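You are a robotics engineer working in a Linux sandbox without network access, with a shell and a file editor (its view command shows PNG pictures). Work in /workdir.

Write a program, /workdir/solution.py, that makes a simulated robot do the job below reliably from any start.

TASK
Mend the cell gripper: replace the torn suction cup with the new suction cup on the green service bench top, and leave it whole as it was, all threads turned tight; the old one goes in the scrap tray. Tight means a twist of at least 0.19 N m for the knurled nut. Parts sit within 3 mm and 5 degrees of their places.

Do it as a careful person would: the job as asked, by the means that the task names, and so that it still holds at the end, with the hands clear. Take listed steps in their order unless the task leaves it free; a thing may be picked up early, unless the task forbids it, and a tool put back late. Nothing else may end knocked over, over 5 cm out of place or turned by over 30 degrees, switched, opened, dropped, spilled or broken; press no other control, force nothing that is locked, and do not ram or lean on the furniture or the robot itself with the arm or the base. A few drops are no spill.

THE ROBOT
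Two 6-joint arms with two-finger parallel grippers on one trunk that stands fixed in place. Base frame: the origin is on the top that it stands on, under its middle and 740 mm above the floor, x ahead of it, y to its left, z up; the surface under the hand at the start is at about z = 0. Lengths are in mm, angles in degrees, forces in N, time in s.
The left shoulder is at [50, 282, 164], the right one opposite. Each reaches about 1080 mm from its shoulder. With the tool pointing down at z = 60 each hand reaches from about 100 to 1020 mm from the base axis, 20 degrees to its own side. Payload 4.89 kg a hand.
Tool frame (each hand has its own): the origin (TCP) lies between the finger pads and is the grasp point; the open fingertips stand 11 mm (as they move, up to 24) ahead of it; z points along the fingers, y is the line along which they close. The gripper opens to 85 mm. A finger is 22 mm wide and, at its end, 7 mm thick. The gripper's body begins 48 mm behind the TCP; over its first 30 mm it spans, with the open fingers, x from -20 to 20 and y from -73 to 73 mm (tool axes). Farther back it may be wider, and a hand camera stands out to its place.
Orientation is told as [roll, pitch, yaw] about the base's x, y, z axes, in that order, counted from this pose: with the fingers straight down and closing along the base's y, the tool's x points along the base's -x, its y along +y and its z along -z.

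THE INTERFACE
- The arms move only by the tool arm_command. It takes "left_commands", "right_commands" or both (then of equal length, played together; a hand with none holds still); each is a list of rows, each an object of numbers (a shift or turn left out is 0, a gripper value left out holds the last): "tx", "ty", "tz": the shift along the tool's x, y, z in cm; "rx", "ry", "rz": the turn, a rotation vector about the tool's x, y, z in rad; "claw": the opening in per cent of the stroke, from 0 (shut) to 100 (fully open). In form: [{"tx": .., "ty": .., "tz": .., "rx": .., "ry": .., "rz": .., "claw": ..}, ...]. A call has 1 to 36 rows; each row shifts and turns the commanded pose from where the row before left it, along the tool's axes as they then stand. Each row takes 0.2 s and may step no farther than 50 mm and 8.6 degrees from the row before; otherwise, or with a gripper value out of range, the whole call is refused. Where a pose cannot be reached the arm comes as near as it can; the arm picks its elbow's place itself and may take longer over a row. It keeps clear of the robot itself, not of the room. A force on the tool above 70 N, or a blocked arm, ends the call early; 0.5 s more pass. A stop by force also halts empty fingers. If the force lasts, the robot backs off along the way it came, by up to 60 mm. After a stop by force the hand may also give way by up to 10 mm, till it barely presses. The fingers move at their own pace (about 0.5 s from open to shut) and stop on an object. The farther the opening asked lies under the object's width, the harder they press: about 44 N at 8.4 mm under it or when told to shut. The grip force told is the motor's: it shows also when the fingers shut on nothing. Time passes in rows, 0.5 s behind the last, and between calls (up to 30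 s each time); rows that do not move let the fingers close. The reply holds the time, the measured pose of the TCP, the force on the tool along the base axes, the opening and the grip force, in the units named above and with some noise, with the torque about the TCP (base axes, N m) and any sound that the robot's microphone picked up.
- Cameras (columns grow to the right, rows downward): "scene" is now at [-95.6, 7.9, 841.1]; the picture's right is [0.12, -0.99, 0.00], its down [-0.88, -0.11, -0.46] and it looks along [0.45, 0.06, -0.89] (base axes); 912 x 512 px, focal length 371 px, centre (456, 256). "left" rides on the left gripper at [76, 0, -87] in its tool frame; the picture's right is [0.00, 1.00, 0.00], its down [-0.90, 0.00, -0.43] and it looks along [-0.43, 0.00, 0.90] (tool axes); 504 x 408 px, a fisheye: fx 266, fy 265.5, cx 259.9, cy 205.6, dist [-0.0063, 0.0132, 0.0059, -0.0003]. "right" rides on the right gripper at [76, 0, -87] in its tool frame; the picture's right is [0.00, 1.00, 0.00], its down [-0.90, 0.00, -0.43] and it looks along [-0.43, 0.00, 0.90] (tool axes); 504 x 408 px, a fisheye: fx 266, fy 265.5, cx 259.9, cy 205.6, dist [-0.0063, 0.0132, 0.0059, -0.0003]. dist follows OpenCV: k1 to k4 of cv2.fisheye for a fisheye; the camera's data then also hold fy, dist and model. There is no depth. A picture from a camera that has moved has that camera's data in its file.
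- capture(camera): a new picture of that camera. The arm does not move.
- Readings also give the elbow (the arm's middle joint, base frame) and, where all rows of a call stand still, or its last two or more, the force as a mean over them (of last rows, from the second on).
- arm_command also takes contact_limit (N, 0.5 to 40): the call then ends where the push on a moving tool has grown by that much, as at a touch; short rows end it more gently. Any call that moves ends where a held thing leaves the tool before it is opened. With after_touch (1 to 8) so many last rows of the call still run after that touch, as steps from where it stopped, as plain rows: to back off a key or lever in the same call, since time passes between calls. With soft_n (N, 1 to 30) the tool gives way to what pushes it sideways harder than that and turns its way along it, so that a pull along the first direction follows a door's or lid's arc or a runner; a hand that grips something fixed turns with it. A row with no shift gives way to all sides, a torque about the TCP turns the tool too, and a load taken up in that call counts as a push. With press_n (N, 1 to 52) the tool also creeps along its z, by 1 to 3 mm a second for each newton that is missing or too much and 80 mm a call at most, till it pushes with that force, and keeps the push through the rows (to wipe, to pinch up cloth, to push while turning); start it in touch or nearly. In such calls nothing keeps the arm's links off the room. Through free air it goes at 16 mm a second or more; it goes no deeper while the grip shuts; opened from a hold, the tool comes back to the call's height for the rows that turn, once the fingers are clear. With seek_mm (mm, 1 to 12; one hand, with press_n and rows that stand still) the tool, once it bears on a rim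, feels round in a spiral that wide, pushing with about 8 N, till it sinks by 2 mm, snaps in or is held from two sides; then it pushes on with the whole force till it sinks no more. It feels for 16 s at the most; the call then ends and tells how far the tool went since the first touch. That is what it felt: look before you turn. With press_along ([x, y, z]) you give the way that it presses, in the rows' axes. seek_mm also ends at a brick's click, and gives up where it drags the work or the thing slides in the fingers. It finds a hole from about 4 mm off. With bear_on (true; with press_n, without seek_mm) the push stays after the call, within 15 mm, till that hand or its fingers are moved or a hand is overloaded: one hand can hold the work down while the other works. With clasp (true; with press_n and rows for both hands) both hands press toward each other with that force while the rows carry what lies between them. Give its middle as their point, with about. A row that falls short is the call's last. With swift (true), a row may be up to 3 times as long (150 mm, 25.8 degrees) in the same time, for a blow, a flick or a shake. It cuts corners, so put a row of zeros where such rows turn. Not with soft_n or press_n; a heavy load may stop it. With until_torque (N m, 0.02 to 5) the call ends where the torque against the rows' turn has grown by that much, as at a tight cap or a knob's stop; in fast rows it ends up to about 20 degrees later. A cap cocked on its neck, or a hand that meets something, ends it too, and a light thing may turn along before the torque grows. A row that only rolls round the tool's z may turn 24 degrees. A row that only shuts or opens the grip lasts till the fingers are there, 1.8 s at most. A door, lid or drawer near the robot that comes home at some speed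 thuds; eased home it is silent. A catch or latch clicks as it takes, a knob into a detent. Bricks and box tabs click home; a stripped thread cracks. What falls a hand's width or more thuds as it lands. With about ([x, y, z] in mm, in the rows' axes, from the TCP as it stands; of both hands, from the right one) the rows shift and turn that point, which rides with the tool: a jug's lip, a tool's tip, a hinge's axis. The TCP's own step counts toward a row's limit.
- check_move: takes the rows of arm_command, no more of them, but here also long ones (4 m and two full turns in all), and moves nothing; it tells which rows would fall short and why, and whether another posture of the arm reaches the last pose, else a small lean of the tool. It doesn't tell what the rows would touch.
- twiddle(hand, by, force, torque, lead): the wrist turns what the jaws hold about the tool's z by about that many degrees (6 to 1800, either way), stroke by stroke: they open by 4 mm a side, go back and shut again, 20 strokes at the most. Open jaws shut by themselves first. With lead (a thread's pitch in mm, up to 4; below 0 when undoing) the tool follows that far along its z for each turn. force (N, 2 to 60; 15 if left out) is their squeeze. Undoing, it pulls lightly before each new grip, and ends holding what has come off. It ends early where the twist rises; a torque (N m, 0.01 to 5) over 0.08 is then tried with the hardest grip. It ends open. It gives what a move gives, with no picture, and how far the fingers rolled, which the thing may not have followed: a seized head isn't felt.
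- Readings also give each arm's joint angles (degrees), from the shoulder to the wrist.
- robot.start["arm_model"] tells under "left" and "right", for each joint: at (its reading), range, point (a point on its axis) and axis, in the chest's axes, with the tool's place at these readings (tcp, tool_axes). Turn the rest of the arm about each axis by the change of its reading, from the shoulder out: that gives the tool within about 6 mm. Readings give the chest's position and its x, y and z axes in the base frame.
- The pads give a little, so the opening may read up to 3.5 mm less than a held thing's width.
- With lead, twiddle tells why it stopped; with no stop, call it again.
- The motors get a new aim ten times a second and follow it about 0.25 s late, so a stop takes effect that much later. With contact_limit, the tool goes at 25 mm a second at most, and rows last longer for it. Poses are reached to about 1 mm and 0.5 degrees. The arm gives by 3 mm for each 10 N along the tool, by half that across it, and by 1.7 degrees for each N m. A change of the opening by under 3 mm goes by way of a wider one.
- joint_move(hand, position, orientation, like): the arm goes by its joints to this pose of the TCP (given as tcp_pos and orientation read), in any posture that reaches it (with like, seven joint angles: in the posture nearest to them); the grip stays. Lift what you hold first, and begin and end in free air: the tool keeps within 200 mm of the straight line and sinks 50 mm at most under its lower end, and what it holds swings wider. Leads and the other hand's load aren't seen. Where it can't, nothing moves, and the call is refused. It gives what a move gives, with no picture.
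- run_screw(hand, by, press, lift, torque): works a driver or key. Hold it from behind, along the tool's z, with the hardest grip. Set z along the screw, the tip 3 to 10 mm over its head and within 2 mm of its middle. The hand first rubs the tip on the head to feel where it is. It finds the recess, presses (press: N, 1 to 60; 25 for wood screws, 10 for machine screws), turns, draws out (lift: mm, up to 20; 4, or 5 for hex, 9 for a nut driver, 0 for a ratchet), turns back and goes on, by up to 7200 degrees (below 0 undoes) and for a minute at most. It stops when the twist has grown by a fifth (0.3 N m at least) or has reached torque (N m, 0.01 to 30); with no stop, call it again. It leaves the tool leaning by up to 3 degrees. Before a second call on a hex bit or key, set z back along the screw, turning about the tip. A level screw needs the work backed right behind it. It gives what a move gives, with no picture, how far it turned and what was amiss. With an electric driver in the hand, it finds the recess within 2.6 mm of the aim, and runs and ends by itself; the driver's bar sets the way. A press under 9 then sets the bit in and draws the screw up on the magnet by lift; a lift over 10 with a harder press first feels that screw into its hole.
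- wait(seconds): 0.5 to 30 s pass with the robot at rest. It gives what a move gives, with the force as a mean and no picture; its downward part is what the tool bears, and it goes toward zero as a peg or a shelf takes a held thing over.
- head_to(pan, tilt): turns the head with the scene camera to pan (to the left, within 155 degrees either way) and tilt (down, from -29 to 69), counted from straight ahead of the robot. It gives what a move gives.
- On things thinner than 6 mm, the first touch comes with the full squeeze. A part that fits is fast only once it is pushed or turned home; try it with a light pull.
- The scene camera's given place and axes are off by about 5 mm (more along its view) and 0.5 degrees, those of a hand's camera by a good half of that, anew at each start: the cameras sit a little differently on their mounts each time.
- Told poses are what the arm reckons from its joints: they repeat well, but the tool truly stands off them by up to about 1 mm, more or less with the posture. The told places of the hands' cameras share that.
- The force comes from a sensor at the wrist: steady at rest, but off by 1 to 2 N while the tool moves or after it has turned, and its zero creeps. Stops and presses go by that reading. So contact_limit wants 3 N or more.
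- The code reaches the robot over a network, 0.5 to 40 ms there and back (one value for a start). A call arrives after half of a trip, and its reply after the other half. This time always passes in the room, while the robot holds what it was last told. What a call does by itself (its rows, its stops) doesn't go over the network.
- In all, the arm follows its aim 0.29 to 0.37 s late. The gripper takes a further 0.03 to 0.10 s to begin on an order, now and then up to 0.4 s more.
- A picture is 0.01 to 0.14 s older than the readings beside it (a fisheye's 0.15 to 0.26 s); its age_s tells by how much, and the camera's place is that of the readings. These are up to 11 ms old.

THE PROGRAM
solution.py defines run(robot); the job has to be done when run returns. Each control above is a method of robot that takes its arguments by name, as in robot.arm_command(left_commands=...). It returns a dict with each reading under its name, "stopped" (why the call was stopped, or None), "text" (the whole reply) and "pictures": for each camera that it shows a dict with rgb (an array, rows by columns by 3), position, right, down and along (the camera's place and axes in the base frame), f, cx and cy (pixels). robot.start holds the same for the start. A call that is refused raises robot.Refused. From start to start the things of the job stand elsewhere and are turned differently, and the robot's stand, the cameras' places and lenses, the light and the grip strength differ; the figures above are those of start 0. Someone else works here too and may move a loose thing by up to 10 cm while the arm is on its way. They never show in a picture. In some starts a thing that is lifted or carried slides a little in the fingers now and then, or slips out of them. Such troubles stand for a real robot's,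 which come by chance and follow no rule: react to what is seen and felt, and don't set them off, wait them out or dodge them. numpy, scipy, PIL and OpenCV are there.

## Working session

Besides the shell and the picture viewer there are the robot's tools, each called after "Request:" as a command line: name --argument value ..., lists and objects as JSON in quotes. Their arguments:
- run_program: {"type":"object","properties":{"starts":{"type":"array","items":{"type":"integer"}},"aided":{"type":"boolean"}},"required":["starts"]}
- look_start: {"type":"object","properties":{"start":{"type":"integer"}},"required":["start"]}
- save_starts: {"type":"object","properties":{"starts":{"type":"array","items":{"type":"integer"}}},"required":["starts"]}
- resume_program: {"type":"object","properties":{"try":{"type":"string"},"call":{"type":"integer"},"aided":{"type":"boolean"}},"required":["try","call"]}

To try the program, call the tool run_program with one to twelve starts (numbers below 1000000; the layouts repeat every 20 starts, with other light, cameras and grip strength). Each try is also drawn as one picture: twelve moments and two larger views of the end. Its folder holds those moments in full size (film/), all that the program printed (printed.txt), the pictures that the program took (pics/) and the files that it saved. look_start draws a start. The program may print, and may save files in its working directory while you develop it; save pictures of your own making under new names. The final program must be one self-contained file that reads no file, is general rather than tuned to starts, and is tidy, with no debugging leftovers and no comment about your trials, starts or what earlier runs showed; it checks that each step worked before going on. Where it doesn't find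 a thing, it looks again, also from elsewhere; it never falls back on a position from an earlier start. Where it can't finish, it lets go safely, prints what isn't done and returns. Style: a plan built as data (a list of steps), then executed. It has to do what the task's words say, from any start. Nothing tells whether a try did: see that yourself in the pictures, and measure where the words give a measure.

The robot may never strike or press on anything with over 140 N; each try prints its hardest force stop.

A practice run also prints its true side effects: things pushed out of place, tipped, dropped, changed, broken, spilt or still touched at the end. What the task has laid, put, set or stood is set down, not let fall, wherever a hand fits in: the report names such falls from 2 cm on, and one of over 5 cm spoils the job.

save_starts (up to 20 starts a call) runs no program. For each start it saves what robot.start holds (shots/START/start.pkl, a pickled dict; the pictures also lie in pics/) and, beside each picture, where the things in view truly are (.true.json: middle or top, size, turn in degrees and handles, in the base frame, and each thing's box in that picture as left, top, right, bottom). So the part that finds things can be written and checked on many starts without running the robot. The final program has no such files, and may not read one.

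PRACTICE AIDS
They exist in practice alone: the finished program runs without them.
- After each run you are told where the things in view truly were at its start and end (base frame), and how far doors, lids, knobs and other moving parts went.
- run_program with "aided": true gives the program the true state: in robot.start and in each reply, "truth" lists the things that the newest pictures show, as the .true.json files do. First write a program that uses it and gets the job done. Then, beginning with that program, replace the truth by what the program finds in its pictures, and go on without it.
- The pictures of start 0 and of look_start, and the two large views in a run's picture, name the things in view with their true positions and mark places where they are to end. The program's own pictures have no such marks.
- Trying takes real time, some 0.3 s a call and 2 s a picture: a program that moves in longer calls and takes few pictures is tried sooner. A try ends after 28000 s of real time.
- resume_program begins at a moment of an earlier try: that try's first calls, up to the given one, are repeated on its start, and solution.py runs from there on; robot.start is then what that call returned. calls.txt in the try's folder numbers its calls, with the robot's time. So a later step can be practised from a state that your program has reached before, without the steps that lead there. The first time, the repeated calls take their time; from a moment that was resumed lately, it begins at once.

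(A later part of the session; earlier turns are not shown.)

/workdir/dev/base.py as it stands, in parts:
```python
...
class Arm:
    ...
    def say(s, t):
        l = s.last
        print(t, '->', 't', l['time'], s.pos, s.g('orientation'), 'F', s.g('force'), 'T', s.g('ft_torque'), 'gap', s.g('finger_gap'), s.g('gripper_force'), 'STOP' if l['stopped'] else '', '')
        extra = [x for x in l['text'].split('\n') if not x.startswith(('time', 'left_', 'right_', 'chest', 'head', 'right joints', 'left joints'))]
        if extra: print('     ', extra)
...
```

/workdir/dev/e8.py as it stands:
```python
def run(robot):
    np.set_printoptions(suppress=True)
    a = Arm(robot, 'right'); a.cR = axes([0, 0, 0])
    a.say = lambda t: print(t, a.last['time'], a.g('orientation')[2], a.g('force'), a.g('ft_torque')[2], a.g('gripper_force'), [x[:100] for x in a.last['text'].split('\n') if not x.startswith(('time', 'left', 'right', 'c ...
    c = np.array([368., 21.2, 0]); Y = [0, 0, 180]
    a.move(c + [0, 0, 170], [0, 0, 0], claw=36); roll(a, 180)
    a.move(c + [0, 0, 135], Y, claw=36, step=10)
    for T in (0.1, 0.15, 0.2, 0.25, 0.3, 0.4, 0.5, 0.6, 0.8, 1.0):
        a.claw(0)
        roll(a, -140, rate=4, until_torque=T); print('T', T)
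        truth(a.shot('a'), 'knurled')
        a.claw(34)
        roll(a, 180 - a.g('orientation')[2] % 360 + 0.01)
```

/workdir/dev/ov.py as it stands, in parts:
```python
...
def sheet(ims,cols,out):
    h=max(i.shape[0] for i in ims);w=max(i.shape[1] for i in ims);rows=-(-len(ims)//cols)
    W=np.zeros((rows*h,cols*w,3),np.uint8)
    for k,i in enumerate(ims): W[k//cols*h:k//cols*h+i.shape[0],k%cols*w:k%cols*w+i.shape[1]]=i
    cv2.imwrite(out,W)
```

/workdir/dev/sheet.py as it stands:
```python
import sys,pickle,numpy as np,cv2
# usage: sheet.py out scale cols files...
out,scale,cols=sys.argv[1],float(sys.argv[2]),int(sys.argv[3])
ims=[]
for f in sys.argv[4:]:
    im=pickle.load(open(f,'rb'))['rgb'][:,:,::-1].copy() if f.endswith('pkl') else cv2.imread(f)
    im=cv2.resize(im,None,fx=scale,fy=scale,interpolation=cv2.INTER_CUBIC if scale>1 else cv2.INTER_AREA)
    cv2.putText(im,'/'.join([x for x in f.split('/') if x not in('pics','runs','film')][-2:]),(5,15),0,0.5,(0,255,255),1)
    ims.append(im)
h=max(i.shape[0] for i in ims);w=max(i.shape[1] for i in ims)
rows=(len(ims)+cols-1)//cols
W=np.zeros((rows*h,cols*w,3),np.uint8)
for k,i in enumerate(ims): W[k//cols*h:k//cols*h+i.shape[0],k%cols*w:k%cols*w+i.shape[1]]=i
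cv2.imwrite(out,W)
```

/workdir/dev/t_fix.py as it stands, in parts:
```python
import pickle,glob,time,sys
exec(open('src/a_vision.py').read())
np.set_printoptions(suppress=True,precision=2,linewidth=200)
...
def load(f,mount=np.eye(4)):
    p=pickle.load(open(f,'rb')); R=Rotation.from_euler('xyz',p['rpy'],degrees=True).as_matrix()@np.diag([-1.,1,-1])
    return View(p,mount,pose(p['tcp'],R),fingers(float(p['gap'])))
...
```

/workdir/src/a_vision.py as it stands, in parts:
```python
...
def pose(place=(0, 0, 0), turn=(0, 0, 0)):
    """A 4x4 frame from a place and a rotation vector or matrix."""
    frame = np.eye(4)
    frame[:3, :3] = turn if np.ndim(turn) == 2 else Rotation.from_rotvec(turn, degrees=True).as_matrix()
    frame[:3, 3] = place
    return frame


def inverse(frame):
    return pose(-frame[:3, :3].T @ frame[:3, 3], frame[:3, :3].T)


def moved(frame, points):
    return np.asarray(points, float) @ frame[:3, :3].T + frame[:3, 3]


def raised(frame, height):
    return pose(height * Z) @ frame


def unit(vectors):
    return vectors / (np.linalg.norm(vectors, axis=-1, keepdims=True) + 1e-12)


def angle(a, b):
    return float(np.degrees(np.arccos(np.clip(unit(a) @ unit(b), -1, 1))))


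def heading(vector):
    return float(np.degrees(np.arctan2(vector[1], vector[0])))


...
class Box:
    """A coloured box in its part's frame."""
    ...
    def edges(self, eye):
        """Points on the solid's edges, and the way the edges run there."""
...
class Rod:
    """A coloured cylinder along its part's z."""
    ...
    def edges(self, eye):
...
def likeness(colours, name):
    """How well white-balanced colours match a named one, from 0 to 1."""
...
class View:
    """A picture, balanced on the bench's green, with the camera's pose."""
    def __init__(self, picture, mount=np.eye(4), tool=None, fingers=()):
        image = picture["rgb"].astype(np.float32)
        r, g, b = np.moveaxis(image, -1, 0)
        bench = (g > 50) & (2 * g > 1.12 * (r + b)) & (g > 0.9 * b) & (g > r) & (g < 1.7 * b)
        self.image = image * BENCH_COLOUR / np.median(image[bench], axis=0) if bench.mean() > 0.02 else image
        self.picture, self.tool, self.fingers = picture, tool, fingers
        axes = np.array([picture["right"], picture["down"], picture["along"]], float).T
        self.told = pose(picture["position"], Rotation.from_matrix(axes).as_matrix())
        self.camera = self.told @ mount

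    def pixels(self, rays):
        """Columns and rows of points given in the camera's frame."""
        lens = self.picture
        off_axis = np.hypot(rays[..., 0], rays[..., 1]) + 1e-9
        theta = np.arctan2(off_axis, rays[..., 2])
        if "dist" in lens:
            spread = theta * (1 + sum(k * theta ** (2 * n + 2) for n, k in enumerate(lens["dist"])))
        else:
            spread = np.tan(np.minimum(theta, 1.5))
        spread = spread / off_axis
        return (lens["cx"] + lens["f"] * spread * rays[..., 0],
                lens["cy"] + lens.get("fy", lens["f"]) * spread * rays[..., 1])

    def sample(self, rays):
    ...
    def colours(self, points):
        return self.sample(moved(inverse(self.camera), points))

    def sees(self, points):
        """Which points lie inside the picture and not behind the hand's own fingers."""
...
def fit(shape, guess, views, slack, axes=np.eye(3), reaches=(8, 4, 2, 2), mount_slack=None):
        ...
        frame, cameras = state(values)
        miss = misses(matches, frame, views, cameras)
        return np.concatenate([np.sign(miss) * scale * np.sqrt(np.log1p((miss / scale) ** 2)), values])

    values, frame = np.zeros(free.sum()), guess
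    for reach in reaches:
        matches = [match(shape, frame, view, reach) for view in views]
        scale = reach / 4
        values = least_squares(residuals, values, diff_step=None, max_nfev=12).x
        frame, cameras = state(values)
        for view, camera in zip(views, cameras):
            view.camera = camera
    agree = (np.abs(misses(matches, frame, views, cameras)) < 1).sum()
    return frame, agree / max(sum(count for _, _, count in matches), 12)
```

View /tmp/a.png

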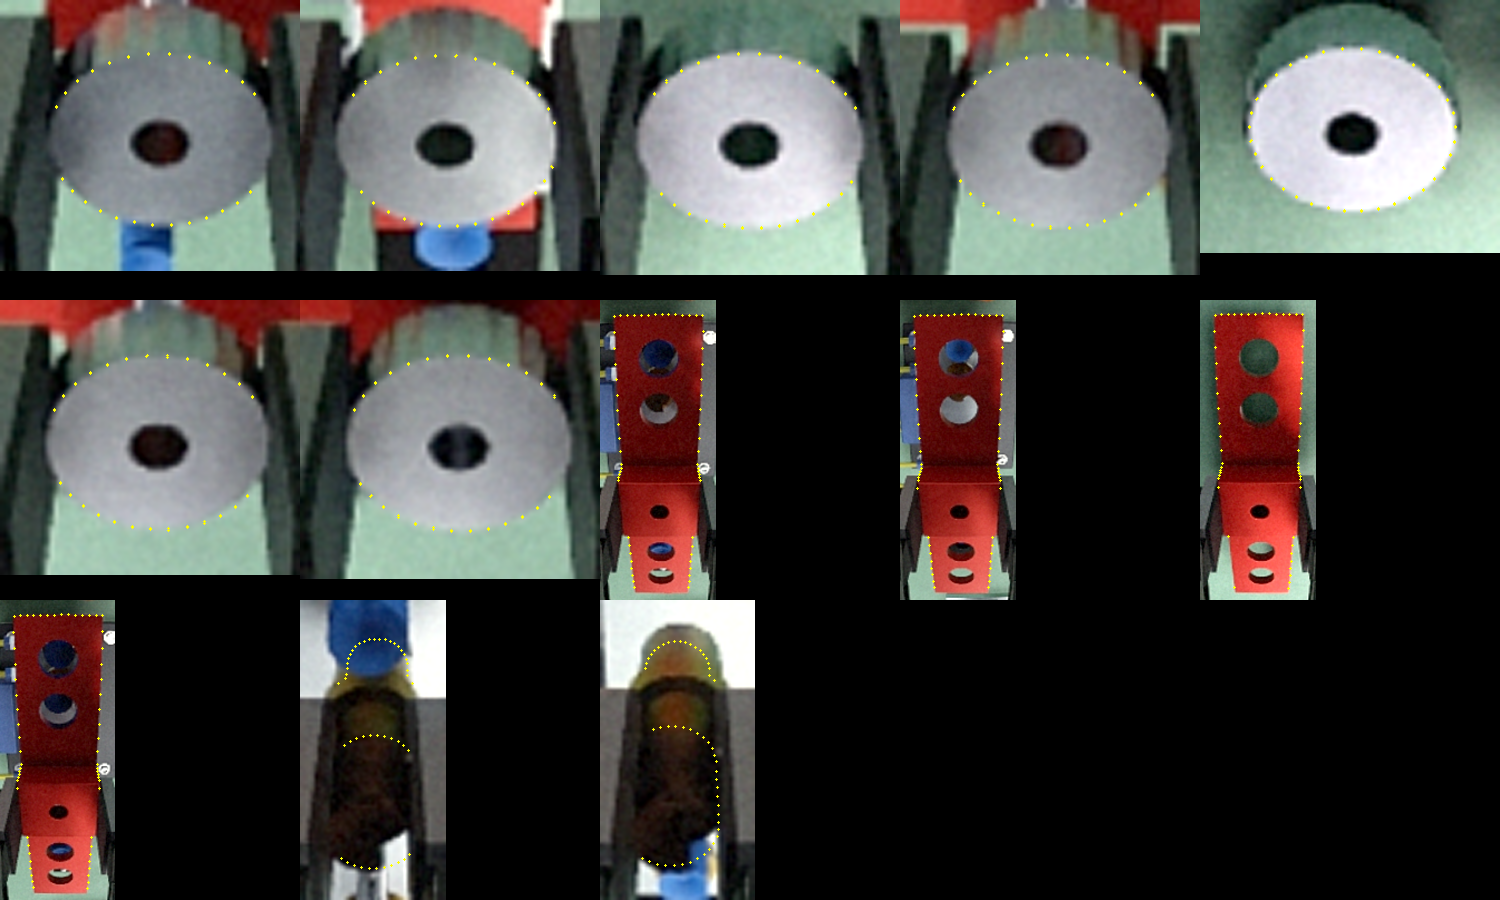

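```bash
cd /workdir; sed -i '/^import matplotlib/,$d' /tmp/t.py; cat >> /tmp/t.py <<'E'
def plot(A,h,v,lo=0):
    A=np.clip((A-lo)/(A.max()-lo),0,1); im=cv2.applyColorMap((A*255).astype(np.uint8),cv2.COLORMAP_TURBO)[::-1]; im=cv2.resize(im,None,fx=4,fy=4,interpolation=0)
    for t in range(-100,220,20):
        a=int(((t-h[0])/1.5+.5)*4); b=im.shape[0]-int(((t-v[0])/1.5+.5)*4)
        cv2.line(im,(a,0),(a,999),(128,128,128)); cv2.putText(im,str(t),(a,12),0,.4,(255,255,255)); cv2.line(im,(0,b),(999,b),(128,128,128)); cv2.putText(im,str(t),(0,b),0,.4,(255,255,255))
    return im
sheet([plot(Yl.max(2),ys,xs,.3),plot((O*zs).max(2),ys,xs),plot(Yl.max(1).T,xs,zs,.3),plot(O[:,:125].sum(1).T,xs,zs),plot(Yl.max(0).T,ys,zs,.3),plot(O.sum(0).T,ys,zs)],2,'/tmp/a.png')
E
python3 /tmp/t.py
```

```text
(no output)
```

View /tmp/a.png

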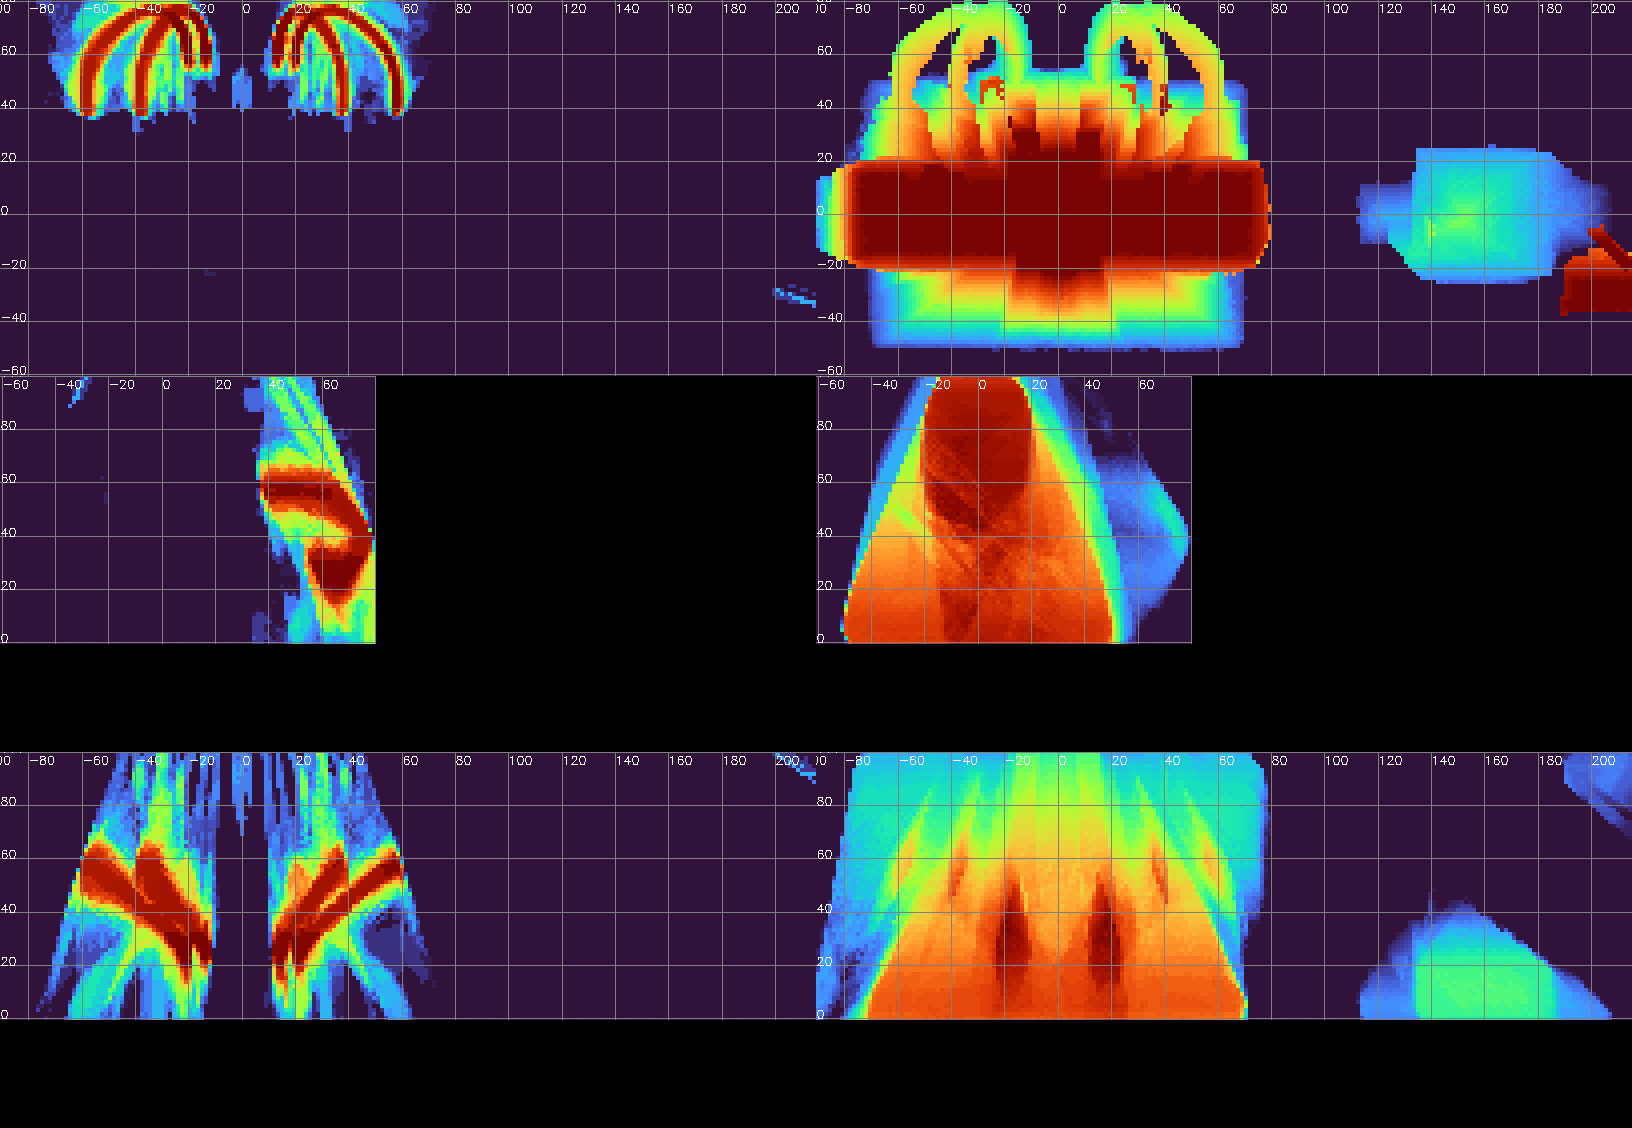

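```bash
cd /workdir; python3 - <<'E'
import pickle,json,numpy as np
for s in range(20):
    d=pickle.load(open(f'shots/{s}/start.pkl','rb')); T=json.load(open(f'shots/{s}/pics/000_scene.true.json'))['things']
    print(s,d['left_tcp_pos'],d['right_tcp_pos'],d['head pan, tilt'],[o['centre'][:2] for o in T if o['name'] in('knurled nut','scrap tray') or o['name']=='suction cup' and o['centre'][2]<40])
print({k:v for k,v in d['pictures']['scene'].items() if k!='rgb'})
E
python3 dev/sheet.py /tmp/a.png 0.55 3 shots/{2,5,9,10,16,18}/pics/000_scene.png; python3 dev/sheet.py /tmp/b.png 1.2 2 runs/007_start0/{b,c}.pkl;  python3 dev/sheet.py /tmp/c.png 1 1 /tmp/a.png /tmp/b.png
```

```text
0 [544.0, 249.7, 355.8] [513.1, -227.1, 369.8] [7.0, 62.9] [[263.0, -11.0], [368.0, 21.0], [379.0, -137.0]]
1 [462.1, 109.7, 380.8] [494.8, -266.1, 411.6] [0.8, 61.4] [[419.0, 74.0], [318.0, -29.0], [358.0, -178.0]]
2 [538.7, 155.7, 335.0] [540.5, -286.2, 351.4] [-5.7, 59.9] [[306.0, 134.0], [268.0, -29.0], [267.0, -185.0]]
3 [520.9, 208.0, 393.0] [527.0, -191.6, 358.7] [-31.5, 67.2] [[448.0, 38.0], [318.0, 21.0], [318.0, -169.0]]
4 [566.3, 260.2, 398.1] [587.1, -215.3, 354.5] [-15.9, 55.7] [[282.0, 74.0], [368.0, 21.0], [326.0, -102.0]]
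5 [512.0, 231.0, 369.8] [606.6, -271.4, 337.6] [7.6, 63.8] [[218.0, 79.0], [368.0, 21.0]]
6 [535.4, 168.8, 338.1] [529.4, -184.9, 337.9] [7.5, 65.6] [[254.0, 25.0], [318.0, 21.0], [308.0, -126.0]]
7 [498.2, 258.5, 377.7] [506.7, -240.6, 324.0] [-13.9, 68.0] [[184.0, 142.0], [268.0, 21.0], [268.0, -169.0]]
8 [541.8, 146.0, 373.5] [522.8, -305.4, 337.9] [-29.1, 68.8] [[341.0, 24.0], [418.0, 21.0], [418.0, -169.0]]
9 [517.5, 217.9, 399.6] [587.6, -295.9, 349.0] [-22.7, 55.3] [[510.0, 65.0], [418.0, 21.0], [459.0, -123.0]]
10 [611.0, 348.4, 365.1] [542.9, -255.9, 408.9] [13.4, 52.4] [[278.0, 103.0], [418.0, 21.0], [458.0, -101.0]]
11 [531.7, 179.4, 306.4] [520.8, -331.2, 380.9] [5.9, 60.2] [[316.0, -41.0], [418.0, 21.0], [418.0, -169.0]]
12 [470.9, 59.7, 385.0] [531.1, -328.8, 342.6] [-9.0, 63.6] [[369.0, 40.0], [268.0, -29.0], [268.0, -219.0]]
13 [526.5, 193.6, 396.6] [472.8, -302.3, 312.3] [-12.6, 58.9] [[344.0, 166.0], [368.0, -29.0], [368.0, -219.0]]
14 [522.8, 202.4, 347.6] [571.3, -378.3, 347.4] [-20.4, 54.5] [[246.0, 88.0], [318.0, -29.0]]
15 [528.7, 189.2, 334.4] [472.9, -301.5, 411.2] [11.9, 69.0] [[165.0, -38.0], [268.0, 21.0]]
16 [558.3, 49.8, 352.8] [473.1, -390.1, 378.7] [-35.4, 48.8] [[479.0, -10.0], [418.0, -79.0], [418.0, -269.0]]
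17 [547.0, 296.0, 376.5] [527.1, -192.0, 357.6] [-6.4, 64.3] [[234.0, 156.0], [318.0, 21.0], [318.0, -169.0]]
18 [464.9, 96.8, 372.6] [546.4, -383.7, 336.5] [-11.3, 63.3] [[236.0, 108.0], [368.0, -29.0], [368.0, -219.0]]
19 [536.3, 164.8, 339.6] [482.9, -285.3, 375.3] [22.3, 66.9] [[260.0, -42.0], [318.0, 21.0], [318.0, -169.0]]
{'position': array([-104.8,   22.6,  836.8]), 'right': array([ 0.3791, -0.9254,  0.    ]), 'down': array([-0.8512, -0.3487, -0.3922]), 'along': array([ 0.3629,  0.1487, -0.9199]), 'f': 325.7, 'cx': 456.0, 'cy': 256.0, 'age_s': 0.017}
```

View /tmp/c.png

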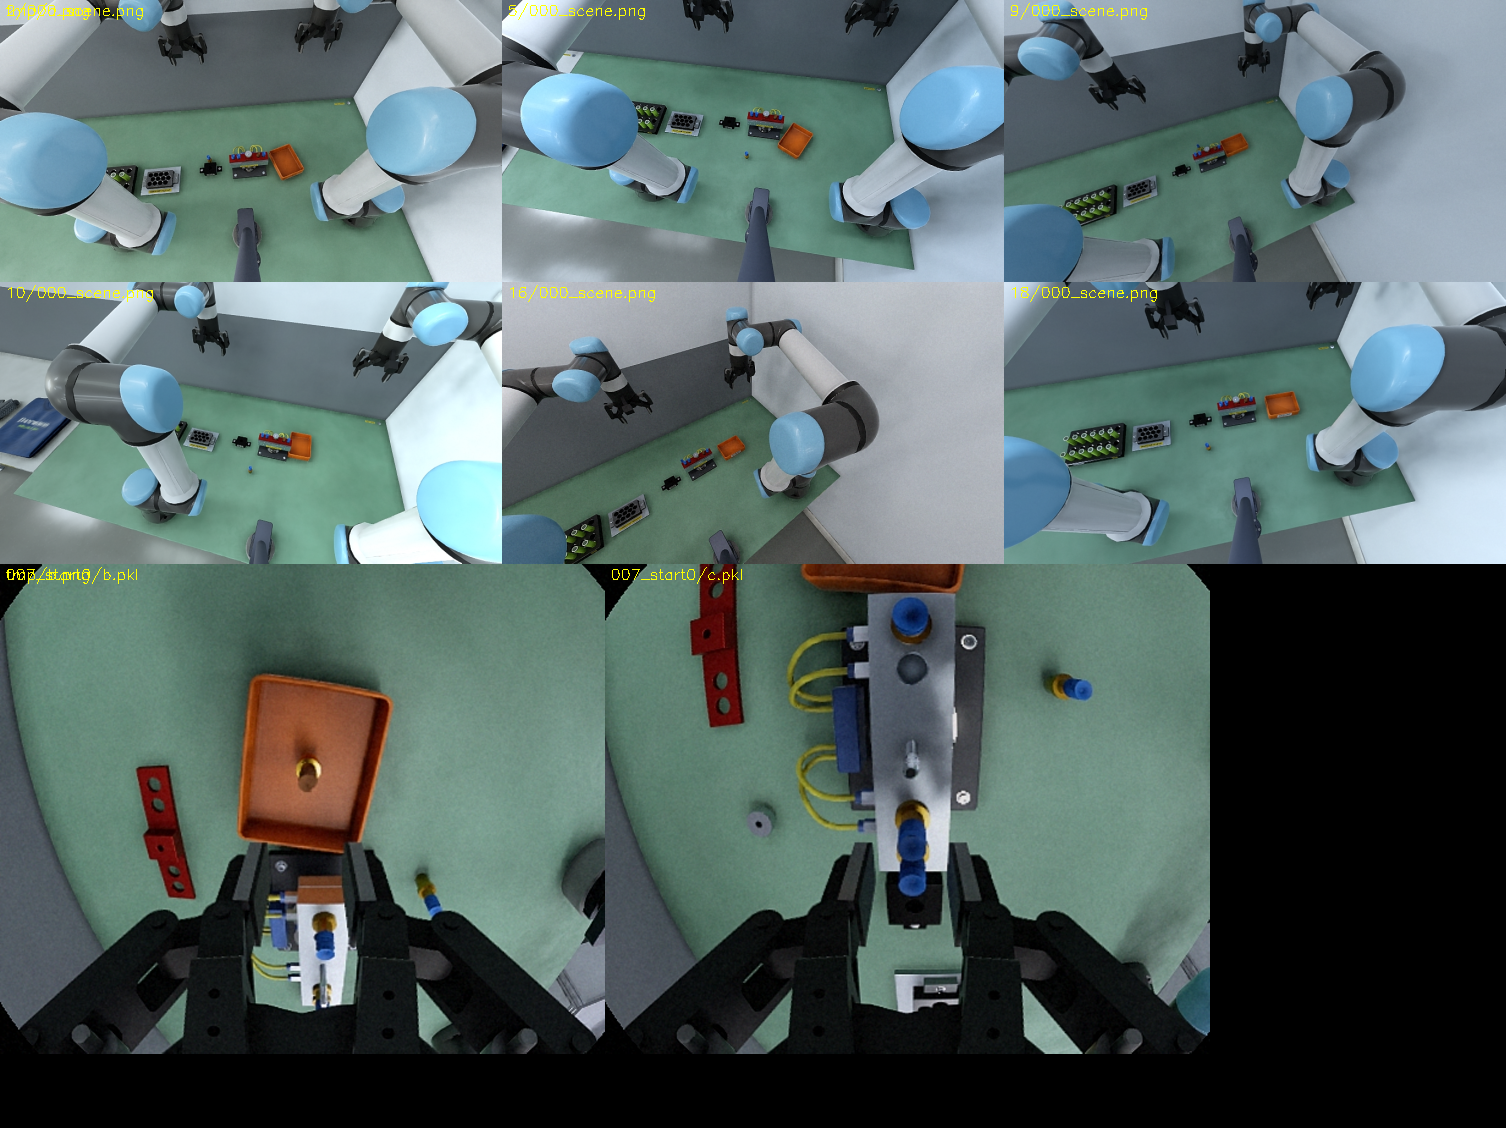

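```bash
cd /workdir; python3 - <<'E'
s=open('src/a_vision.py').read()
s=s.replace('''    def pixels(self, rays):
        """Columns and rows of points given in the camera's frame."""
        lens = self.picture
        off_axis = np.hypot(rays[..., 0], rays[..., 1]) + 1e-9
        theta = np.arctan2(off_axis, rays[..., 2])
        if "dist" in lens:
            spread = theta * (1 + sum(k * theta ** (2 * n + 2) for n, k in enumerate(lens["dist"])))
        else:
            spread = np.tan(np.minimum(theta, 1.5))
        spread = spread / off_axis
        return (lens["cx"] + lens["f"] * spread * rays[..., 0],
                lens["cy"] + lens.get("fy", lens["f"]) * spread * rays[..., 1])
''','''    def spread(self, theta):
        """How many focal lengths from the picture's centre a ray at this angle lands."""
        if "dist" not in self.picture:
            return np.tan(np.minimum(theta, 1.5))
        return theta * (1 + sum(k * theta ** (2 * n + 2) for n, k in enumerate(self.picture["dist"])))

    def pixels(self, rays):
        """Columns and rows of points given in the camera's frame."""
        off_axis = np.hypot(rays[..., 0], rays[..., 1])[..., None] + 1e-9
        spread = self.spread(np.arctan2(off_axis, rays[..., 2:]))
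        return np.moveaxis(self.middle + self.focal * spread * rays[..., :2] / off_axis, -1, 0)

    def ray(self, pixel):
        offset = (pixel - self.middle) / self.focal
        thetas = np.linspace(0, 1.4, 200)
        theta = np.interp(np.linalg.norm(offset), self.spread(thetas), thetas)
        return self.camera[:3, :3] @ np.append(unit(offset) * np.sin(theta), np.cos(theta))

    def blobs(self, colour):
        """The ray to each patch of a colour, and the solid angle that the patch fills."""
        mask = likeness(cv2.GaussianBlur(self.image, (0, 0), 0.7), colour) > 0.5
        mask = cv2.morphologyEx(mask.astype(np.uint8), cv2.MORPH_OPEN, np.ones((3, 3), np.uint8))
        _, _, stats, centres = cv2.connectedComponentsWithStats(mask)
        return [(self.ray(centre), area / self.focal.prod())
                for centre, area in zip(centres[1:], stats[1:, cv2.CC_STAT_AREA]) if area >= 20]
''').replace('''        self.picture, self.tool, self.fingers = picture, tool, fingers
''','''        self.picture, self.tool, self.fingers = picture, tool, fingers
        self.middle = np.array([picture["cx"], picture["cy"]])
        self.focal = np.array([picture["f"], picture.get("fy", picture["f"])])
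''').replace(", diff_step=None","")
open('src/a_vision.py','w').write(s)
E
cat > src/b_parts.py <<'E'


def sightings(views, colour, area):
    """Places where both views see a patch of this colour and of about this area."""
    eyes = [view.camera[:3, 3] for view in views]
    first, second = (view.blobs(colour) for view in views)
    for ray_a, size_a in first:
        for ray_b, size_b in second:
            far_a, far_b = np.linalg.lstsq(np.c_[ray_a, -ray_b], eyes[1] - eyes[0], rcond=None)[0]
            a, b = eyes[0] + far_a * ray_a, eyes[1] + far_b * ray_b
            sizes = np.array([size_a * far_a ** 2, size_b * far_b ** 2]) / area
            if (np.linalg.norm(a - b) < 3 + area ** 0.5 / 10 and -40 < a[2] < 150
                    and sizes.min() > 0.3 and sizes.max() < 2.2):
                yield (a + b) / 2


# ---------------------------------------------------------------- the cell gripper and its parts
# The cell gripper's frame: origin on the bench under the stud, x along the row of cups, air tubes toward -y.

SOCKETS = (-58.6, -38.2, 38.2, 58.6)
CUP_SEAT, PLATE_SEAT, NUT_SEAT = 64.0, 88.0, 108.0
THREAD_PITCH, THREAD_TURNS = 1.0, 6.0
TIGHT, TIGHT_AIM = 0.19, 0.27
TRAY_HALF, TRAY_FLOOR, TRAY_RIM = np.array([65.0, 50.0]), 4.0, 35.0


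def cup_shape(colour, x=0.0, z=0.0):
    return [Rod("brass", 5.9, (z + 0.3, z + 19), x), Rod("brass", 9.1, (z + 19, z + 24), x),
            Rod("brass", 5.9, (z + 24, z + 35.6), x), Rod(colour, 6.45, (z + 35.6, z + 52), x)]


def plate_shape(z=0.0):
    return [Box("red", (-75, 75), (-16, 16), (z, z + 6.2)), Box("red", (-14, 14), (-16, 16), (z + 6, z + 19.7))]


def nut_shape(z=0.0):
    """Only the nut's face counts as steel: its side mirrors whatever is around."""
    return [Rod("plain", 7, (z, z + 5)), Rod("plain", 13, (z + 5, z + 14)),
            Rod("steel", 12.5, (z + 14.8, z + 15)), Rod("plain", 3, (z + 14, z + 15.1))]


def cell_gripper_shape(torn_socket=None):
    cups = [cup_shape("plain" if x == torn_socket else "blue", x, CUP_SEAT)[-1] for x in SOCKETS]
    holes = [Rod("plain", 7.5, (PLATE_SEAT, PLATE_SEAT + 6.3), x) for x in SOCKETS]
    return plate_shape(PLATE_SEAT) + nut_shape(NUT_SEAT) + cups + holes


CELL_GRIPPER_BODY = [
    Box("plain", (-70, 70), (-50, 50), (0, 8)), Rod("plain", 32, (0, 50)), Rod("plain", 3, (82, 124)),
    Box("plain", (-75, 75), (-20, 20), (46, 82)), Box("plain", (-62, 62), (-57, -20), (15, 63)),
    Box("plain", (-58, 58), (-65, -57), (20, 60)), Box("plain", (-53, 53), (-72, -65), (20, 57)),
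    Box("plain", (-46, 46), (-81, -72), (25, 52)),
]
TRAY_WALLS = [Box("plain", xs, ys, (0, TRAY_RIM)) for xs, ys in (
    ((-65, -61), (-50, 50)), ((61, 65), (-50, 50)), ((-65, 65), (-50, -46)), ((-65, 65), (46, 50)))]


@dataclass(eq=False)
class Part:
    name: str
    shape: list
    colour: str               # of the patch by which it is found
    patch: tuple              # that patch's height over the foot, and its area
    rests: tuple              # turns about its x in which it may lie
    round: bool = True
    width: float = 0.0        # between the fingers
    hold: float = 0.0         # height of the TCP over its foot when it is held upright
    entry: float = 0.0        # how far it is guided on the way to its seat
    seat: np.ndarray = None
    frame: np.ndarray = None  # where it was last seen or left
    seated: bool = False

    @property
    def place(self):
        return moved(self.frame, self.patch[0] * Z)

    def points(self, frame):
        return moved(frame, np.vstack([solid.edges(np.zeros(3))[0][::3] for solid in self.shape]))

    def attitudes(self):
        for rest in self.rests:
            for yaw in [0] if self.round and rest % 180 == 0 else range(0, 360 if rest % 180 else 180, 10):
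                yield pose(turn=yaw * Z) @ pose(turn=rest * X)


def make_parts():
    parts = [
        Part("nut", nut_shape(), "steel", (15, 480), (0, 40), width=26, hold=27, entry=11),
        Part("plate", plate_shape(), "red", (8, 4200), (0, 90, 180), False, width=32, hold=30, entry=37),
        Part("torn cup", cup_shape("brown"), "brown", (44, 220), (0, 50, 90), width=13, hold=53, entry=19),
        Part("new cup", cup_shape("blue"), "blue", (45, 190), (0, 50, 90), width=13, hold=53, entry=19),
        Part("tray", [Box("orange", (-65, 65), (-50, 50), (0, TRAY_RIM))], "orange", (28, 13500), (0,), False),
    ]
    return {part.name: part for part in parts}
E
cat > src/c_hand.py <<'E'


# ---------------------------------------------------------------- the robot's hand

DOWN = np.diag([-1.0, 1.0, -1.0])
MAX_ROWS = 36
TRAVEL_HEIGHT = 190.0
TOUCH = 6.0


class Setback(Exception):
    """A step did not work out, but may on another attempt."""


def upright(place, yaw):
    """The tool's pose with the fingers straight down."""
    return pose(place, yaw * Z) @ pose(turn=DOWN)


def fingertip(gap):
    """How far the fingertips stand ahead of the TCP."""
    return np.sqrt(57.15 ** 2 - (gap / 2 - 5.5) ** 2) - 32.56


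def finger_boxes(gap):
    """What the hand's camera cannot see past, in the tool's frame."""
    tip = fingertip(gap)
    boxes = [Box("plain", (-25, 25), (-75, 75), (-110, -48))]
    for side in (-1, 1):
        boxes.append(Box("plain", (-12, 12), sorted((side * (gap / 2 - 0.5), side * (gap / 2 + 12))), (tip - 40, tip + 1)))
        boxes.append(Box("plain", (-21, 21), sorted((side * min(gap / 2, 12), side * 78)), (-60, tip - 33)))
    return boxes


def hand_balls(gap):
    """The hand as balls (x, y, z, radius) in the tool's frame."""
    tip, pad = fingertip(gap), gap / 2
    half = [(x, pad + 3.5, tip - back, 3.5) for x in (-8, 0, 8) for back in (3.5, 12, 20, 30)]
    half += [(x, y, z, r) for x in (-7, 7) for y, z, r in (
        (pad + 10, tip - 42, 8), (pad + 25, tip - 52, 8), (pad / 2 + 42, -55, 10), (15, -48, 13))]
    half += [(0, 55, -75, 16), (76, 12, -97, 25)]
    body = [(0, 0, -100, 42), (0, 0, -150, 45), (0, 0, -200, 55), (0, 0, -250, 65), (50, 0, -120, 25)]
    return np.vstack([half, np.array(half) * [1, -1, 1, 1], body])


class Hand:
    def __init__(self, robot, side):
        self.robot, self.side, self.reply = robot, side, robot.start
        self.mount = np.eye(4)
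        self.load = None
        model = robot.start["arm_model"][side]
        self.base = np.array(model["point"][0]) + robot.start["chest position"]
        self.shoulder = np.array(model["point"][1]) + robot.start["chest position"]
        self.wrist_offset = -np.dot(model["axis"][1], np.subtract(model["tcp"], model["point"][0]))

    def reading(self, name):
        return np.array(self.reply[f"{self.side}_{name}"], float)

    @property
    def tool(self):
        turn = Rotation.from_euler("xyz", self.reading("orientation"), degrees=True).as_matrix()
        return pose(self.reading("tcp_pos"), turn @ DOWN)

    @property
    def gap(self):
        return float(self.reading("finger_gap"))

    @property
    def twist(self):
        return float(self.reading("ft_torque")[2])

    def middle_yaw(self, place):
        """The yaw at which the wrist, over this place, is in the middle of its range."""
        reach = (place - self.base)[:2]
        return heading(reach) + np.degrees(np.arcsin(np.clip(self.wrist_offset / np.linalg.norm(reach), -1, 1)))

    def wrist(self, tool):
        """How far the wrist stands from the middle of its range at this pose."""
        turn = tool[:3, :3] @ DOWN
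        yaw = heading([turn[0, 0] + turn[1, 1], turn[1, 0] - turn[0, 1]])
        return (yaw - self.middle_yaw(tool[:3, 3]) + 180) % 360 - 180

    def yaw(self, tool):
        return self.wrist(tool) + self.middle_yaw(tool[:3, 3])

    def send(self, rows, **options):
        """Plays the rows and tells whether all of them ran."""
        for first in range(0, len(rows), MAX_ROWS):
            self.reply = self.robot.arm_command(**{f"{self.side}_commands": rows[first:first + MAX_ROWS]}, **options)
            self.check_load()
            if self.reply["stopped"]:
                return False
        return True

    def check_load(self):
        if self.load and self.gap < 5:
            part, self.load = self.load, None
            part.frame = pose(self.tool[:3, 3] * (1, 1, 0))
            raise Setback(f"the {part.name} slipped out of the fingers")

    def rows(self, target, step):
        change = inverse(self.tool) @ target
        turn = Rotation.from_matrix(change[:3, :3]).as_rotvec()
        count = int(max(np.linalg.norm(change[:3, 3]) / step, np.degrees(np.linalg.norm(turn)) / 8)) + 1
        shifts = [Rotation.from_rotvec(-turn * n / count).apply(change[:3, 3]) / count / 10 for n in range(count)]
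        return [dict(zip(("tx", "ty", "tz", "rx", "ry", "rz"), map(float, [*shift, *turn / count]))) for shift in shifts]

    def glide(self, target, step=None):
        """A straight move through free air."""
        step = step or (20 if self.load else 45)
        for _ in range(2):
            if not self.send(self.rows(target, step)):
                raise Setback(f"the arm was stopped: {self.reply['stopped']}")
            if np.linalg.norm(self.tool[:3, 3] - target[:3, 3]) < 4:
                return
        raise Setback("the arm fell short of its aim")

    def feel(self, target, step=3.0, limit=TOUCH):
        """A straight move that ends at a touch; tells whether it went all the way."""
        return self.send(self.rows(target, step), contact_limit=limit)

    def spin(self, degrees, rise=0.0, step=23, **options):
        """Turns the upright tool about its own axis, anticlockwise as seen from above."""
        count = int(abs(degrees) / step) + 1
        return self.send([{"rz": float(-np.radians(degrees) / count), "tz": float(-rise / count / 10)}] * count, **options)

    def rise(self, height=TRAVEL_HEIGHT):
        if self.tool[2, 3] < height - 4:
            self.glide(raised(self.tool, height - self.tool[2, 3]))

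    def travel(self, target):
        """Goes over everything on the bench to stand above the target, in its attitude."""
        self.rise()
        if angle(self.tool[:3, 2], -Z) > 3:
            self.glide(upright(self.tool[:3, 3], self.yaw(self.tool)))
        over = raised(target, max(TRAVEL_HEIGHT - target[2, 3], 0))
        turn = self.wrist(over) - self.wrist(self.tool)
        if abs(turn) > 40:
            self.spin(turn)
        self.glide(over)

    def jaws(self, gap):
        self.send([{"claw": float(gap / 0.85)}])

    def let_go(self, gap):
        self.load = None
        self.jaws(gap)

    def look(self):
        self.reply = self.robot.wait(seconds=0.5)
        self.check_load()
        picture = self.robot.capture(camera=self.side)["pictures"][self.side]
        return View(picture, self.mount, self.tool, finger_boxes(self.gap))


# ---------------------------------------------------------------- the bench

CELL = 4.0
GRID = np.stack(np.meshgrid(np.arange(0, 900, CELL), np.arange(-700, 700, CELL), [0.0], indexing="ij"), -1)[:, :, 0]
CLUTTER_HEIGHT = 26.0


def on_grid(values, points):
    return ndimage.map_coordinates(values, np.moveaxis((points - GRID[0, 0])[..., :2] / CELL, -1, 0),
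                                   order=1, mode="nearest")


def distance_to(things, points):
    """From each point to the nearest of these (frame, solids) pairs."""
    distances = [np.full(points.shape[:-1], 1e3)]
    for frame, solids in things:
        local = moved(inverse(frame), points)
        distances += [solid.distance(local) for solid in solids]
    return np.min(distances, axis=0)


class Bench:
    """Where the bench top is bare, and where it ends."""

    def __init__(self, views, known):
        green = np.zeros(GRID.shape[:2], bool)
        for view in views:
            green |= ndimage.binary_opening(view.sees(GRID) & (likeness(view.colours(GRID), "green") > 0.5))
        labels, _ = ndimage.label(ndimage.binary_opening(green, iterations=3))
        top = labels == np.bincount(labels[labels > 0]).argmax()
        top = cv2.fillConvexPoly(np.zeros(top.shape, np.uint8), cv2.convexHull(cv2.findNonZero(top.astype(np.uint8))), 1)
        self.to_edge = ndimage.distance_transform_edt(top) * CELL
        self.clutter = ndimage.binary_opening(~green & (distance_to(known, GRID + 20 * Z) > 6))
        self.mark([])

    def mark(self, points):
        """Notes that something stands at these points."""
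        for point in points:
            self.clutter[tuple(np.rint((point - GRID[0, 0])[:2] / CELL).astype(int))] = True
        self.to_clutter = ndimage.distance_transform_edt(~self.clutter) * CELL

    def distance(self, points):
        """To unknown things, taken as low, and to the bench's edge, beyond which a wall may stand."""
        over = points[..., 2] - CLUTTER_HEIGHT
        return np.minimum(np.hypot(on_grid(self.to_clutter, points), np.maximum(over, 0)), on_grid(self.to_edge, points))
E
```

```text
(no output)
```

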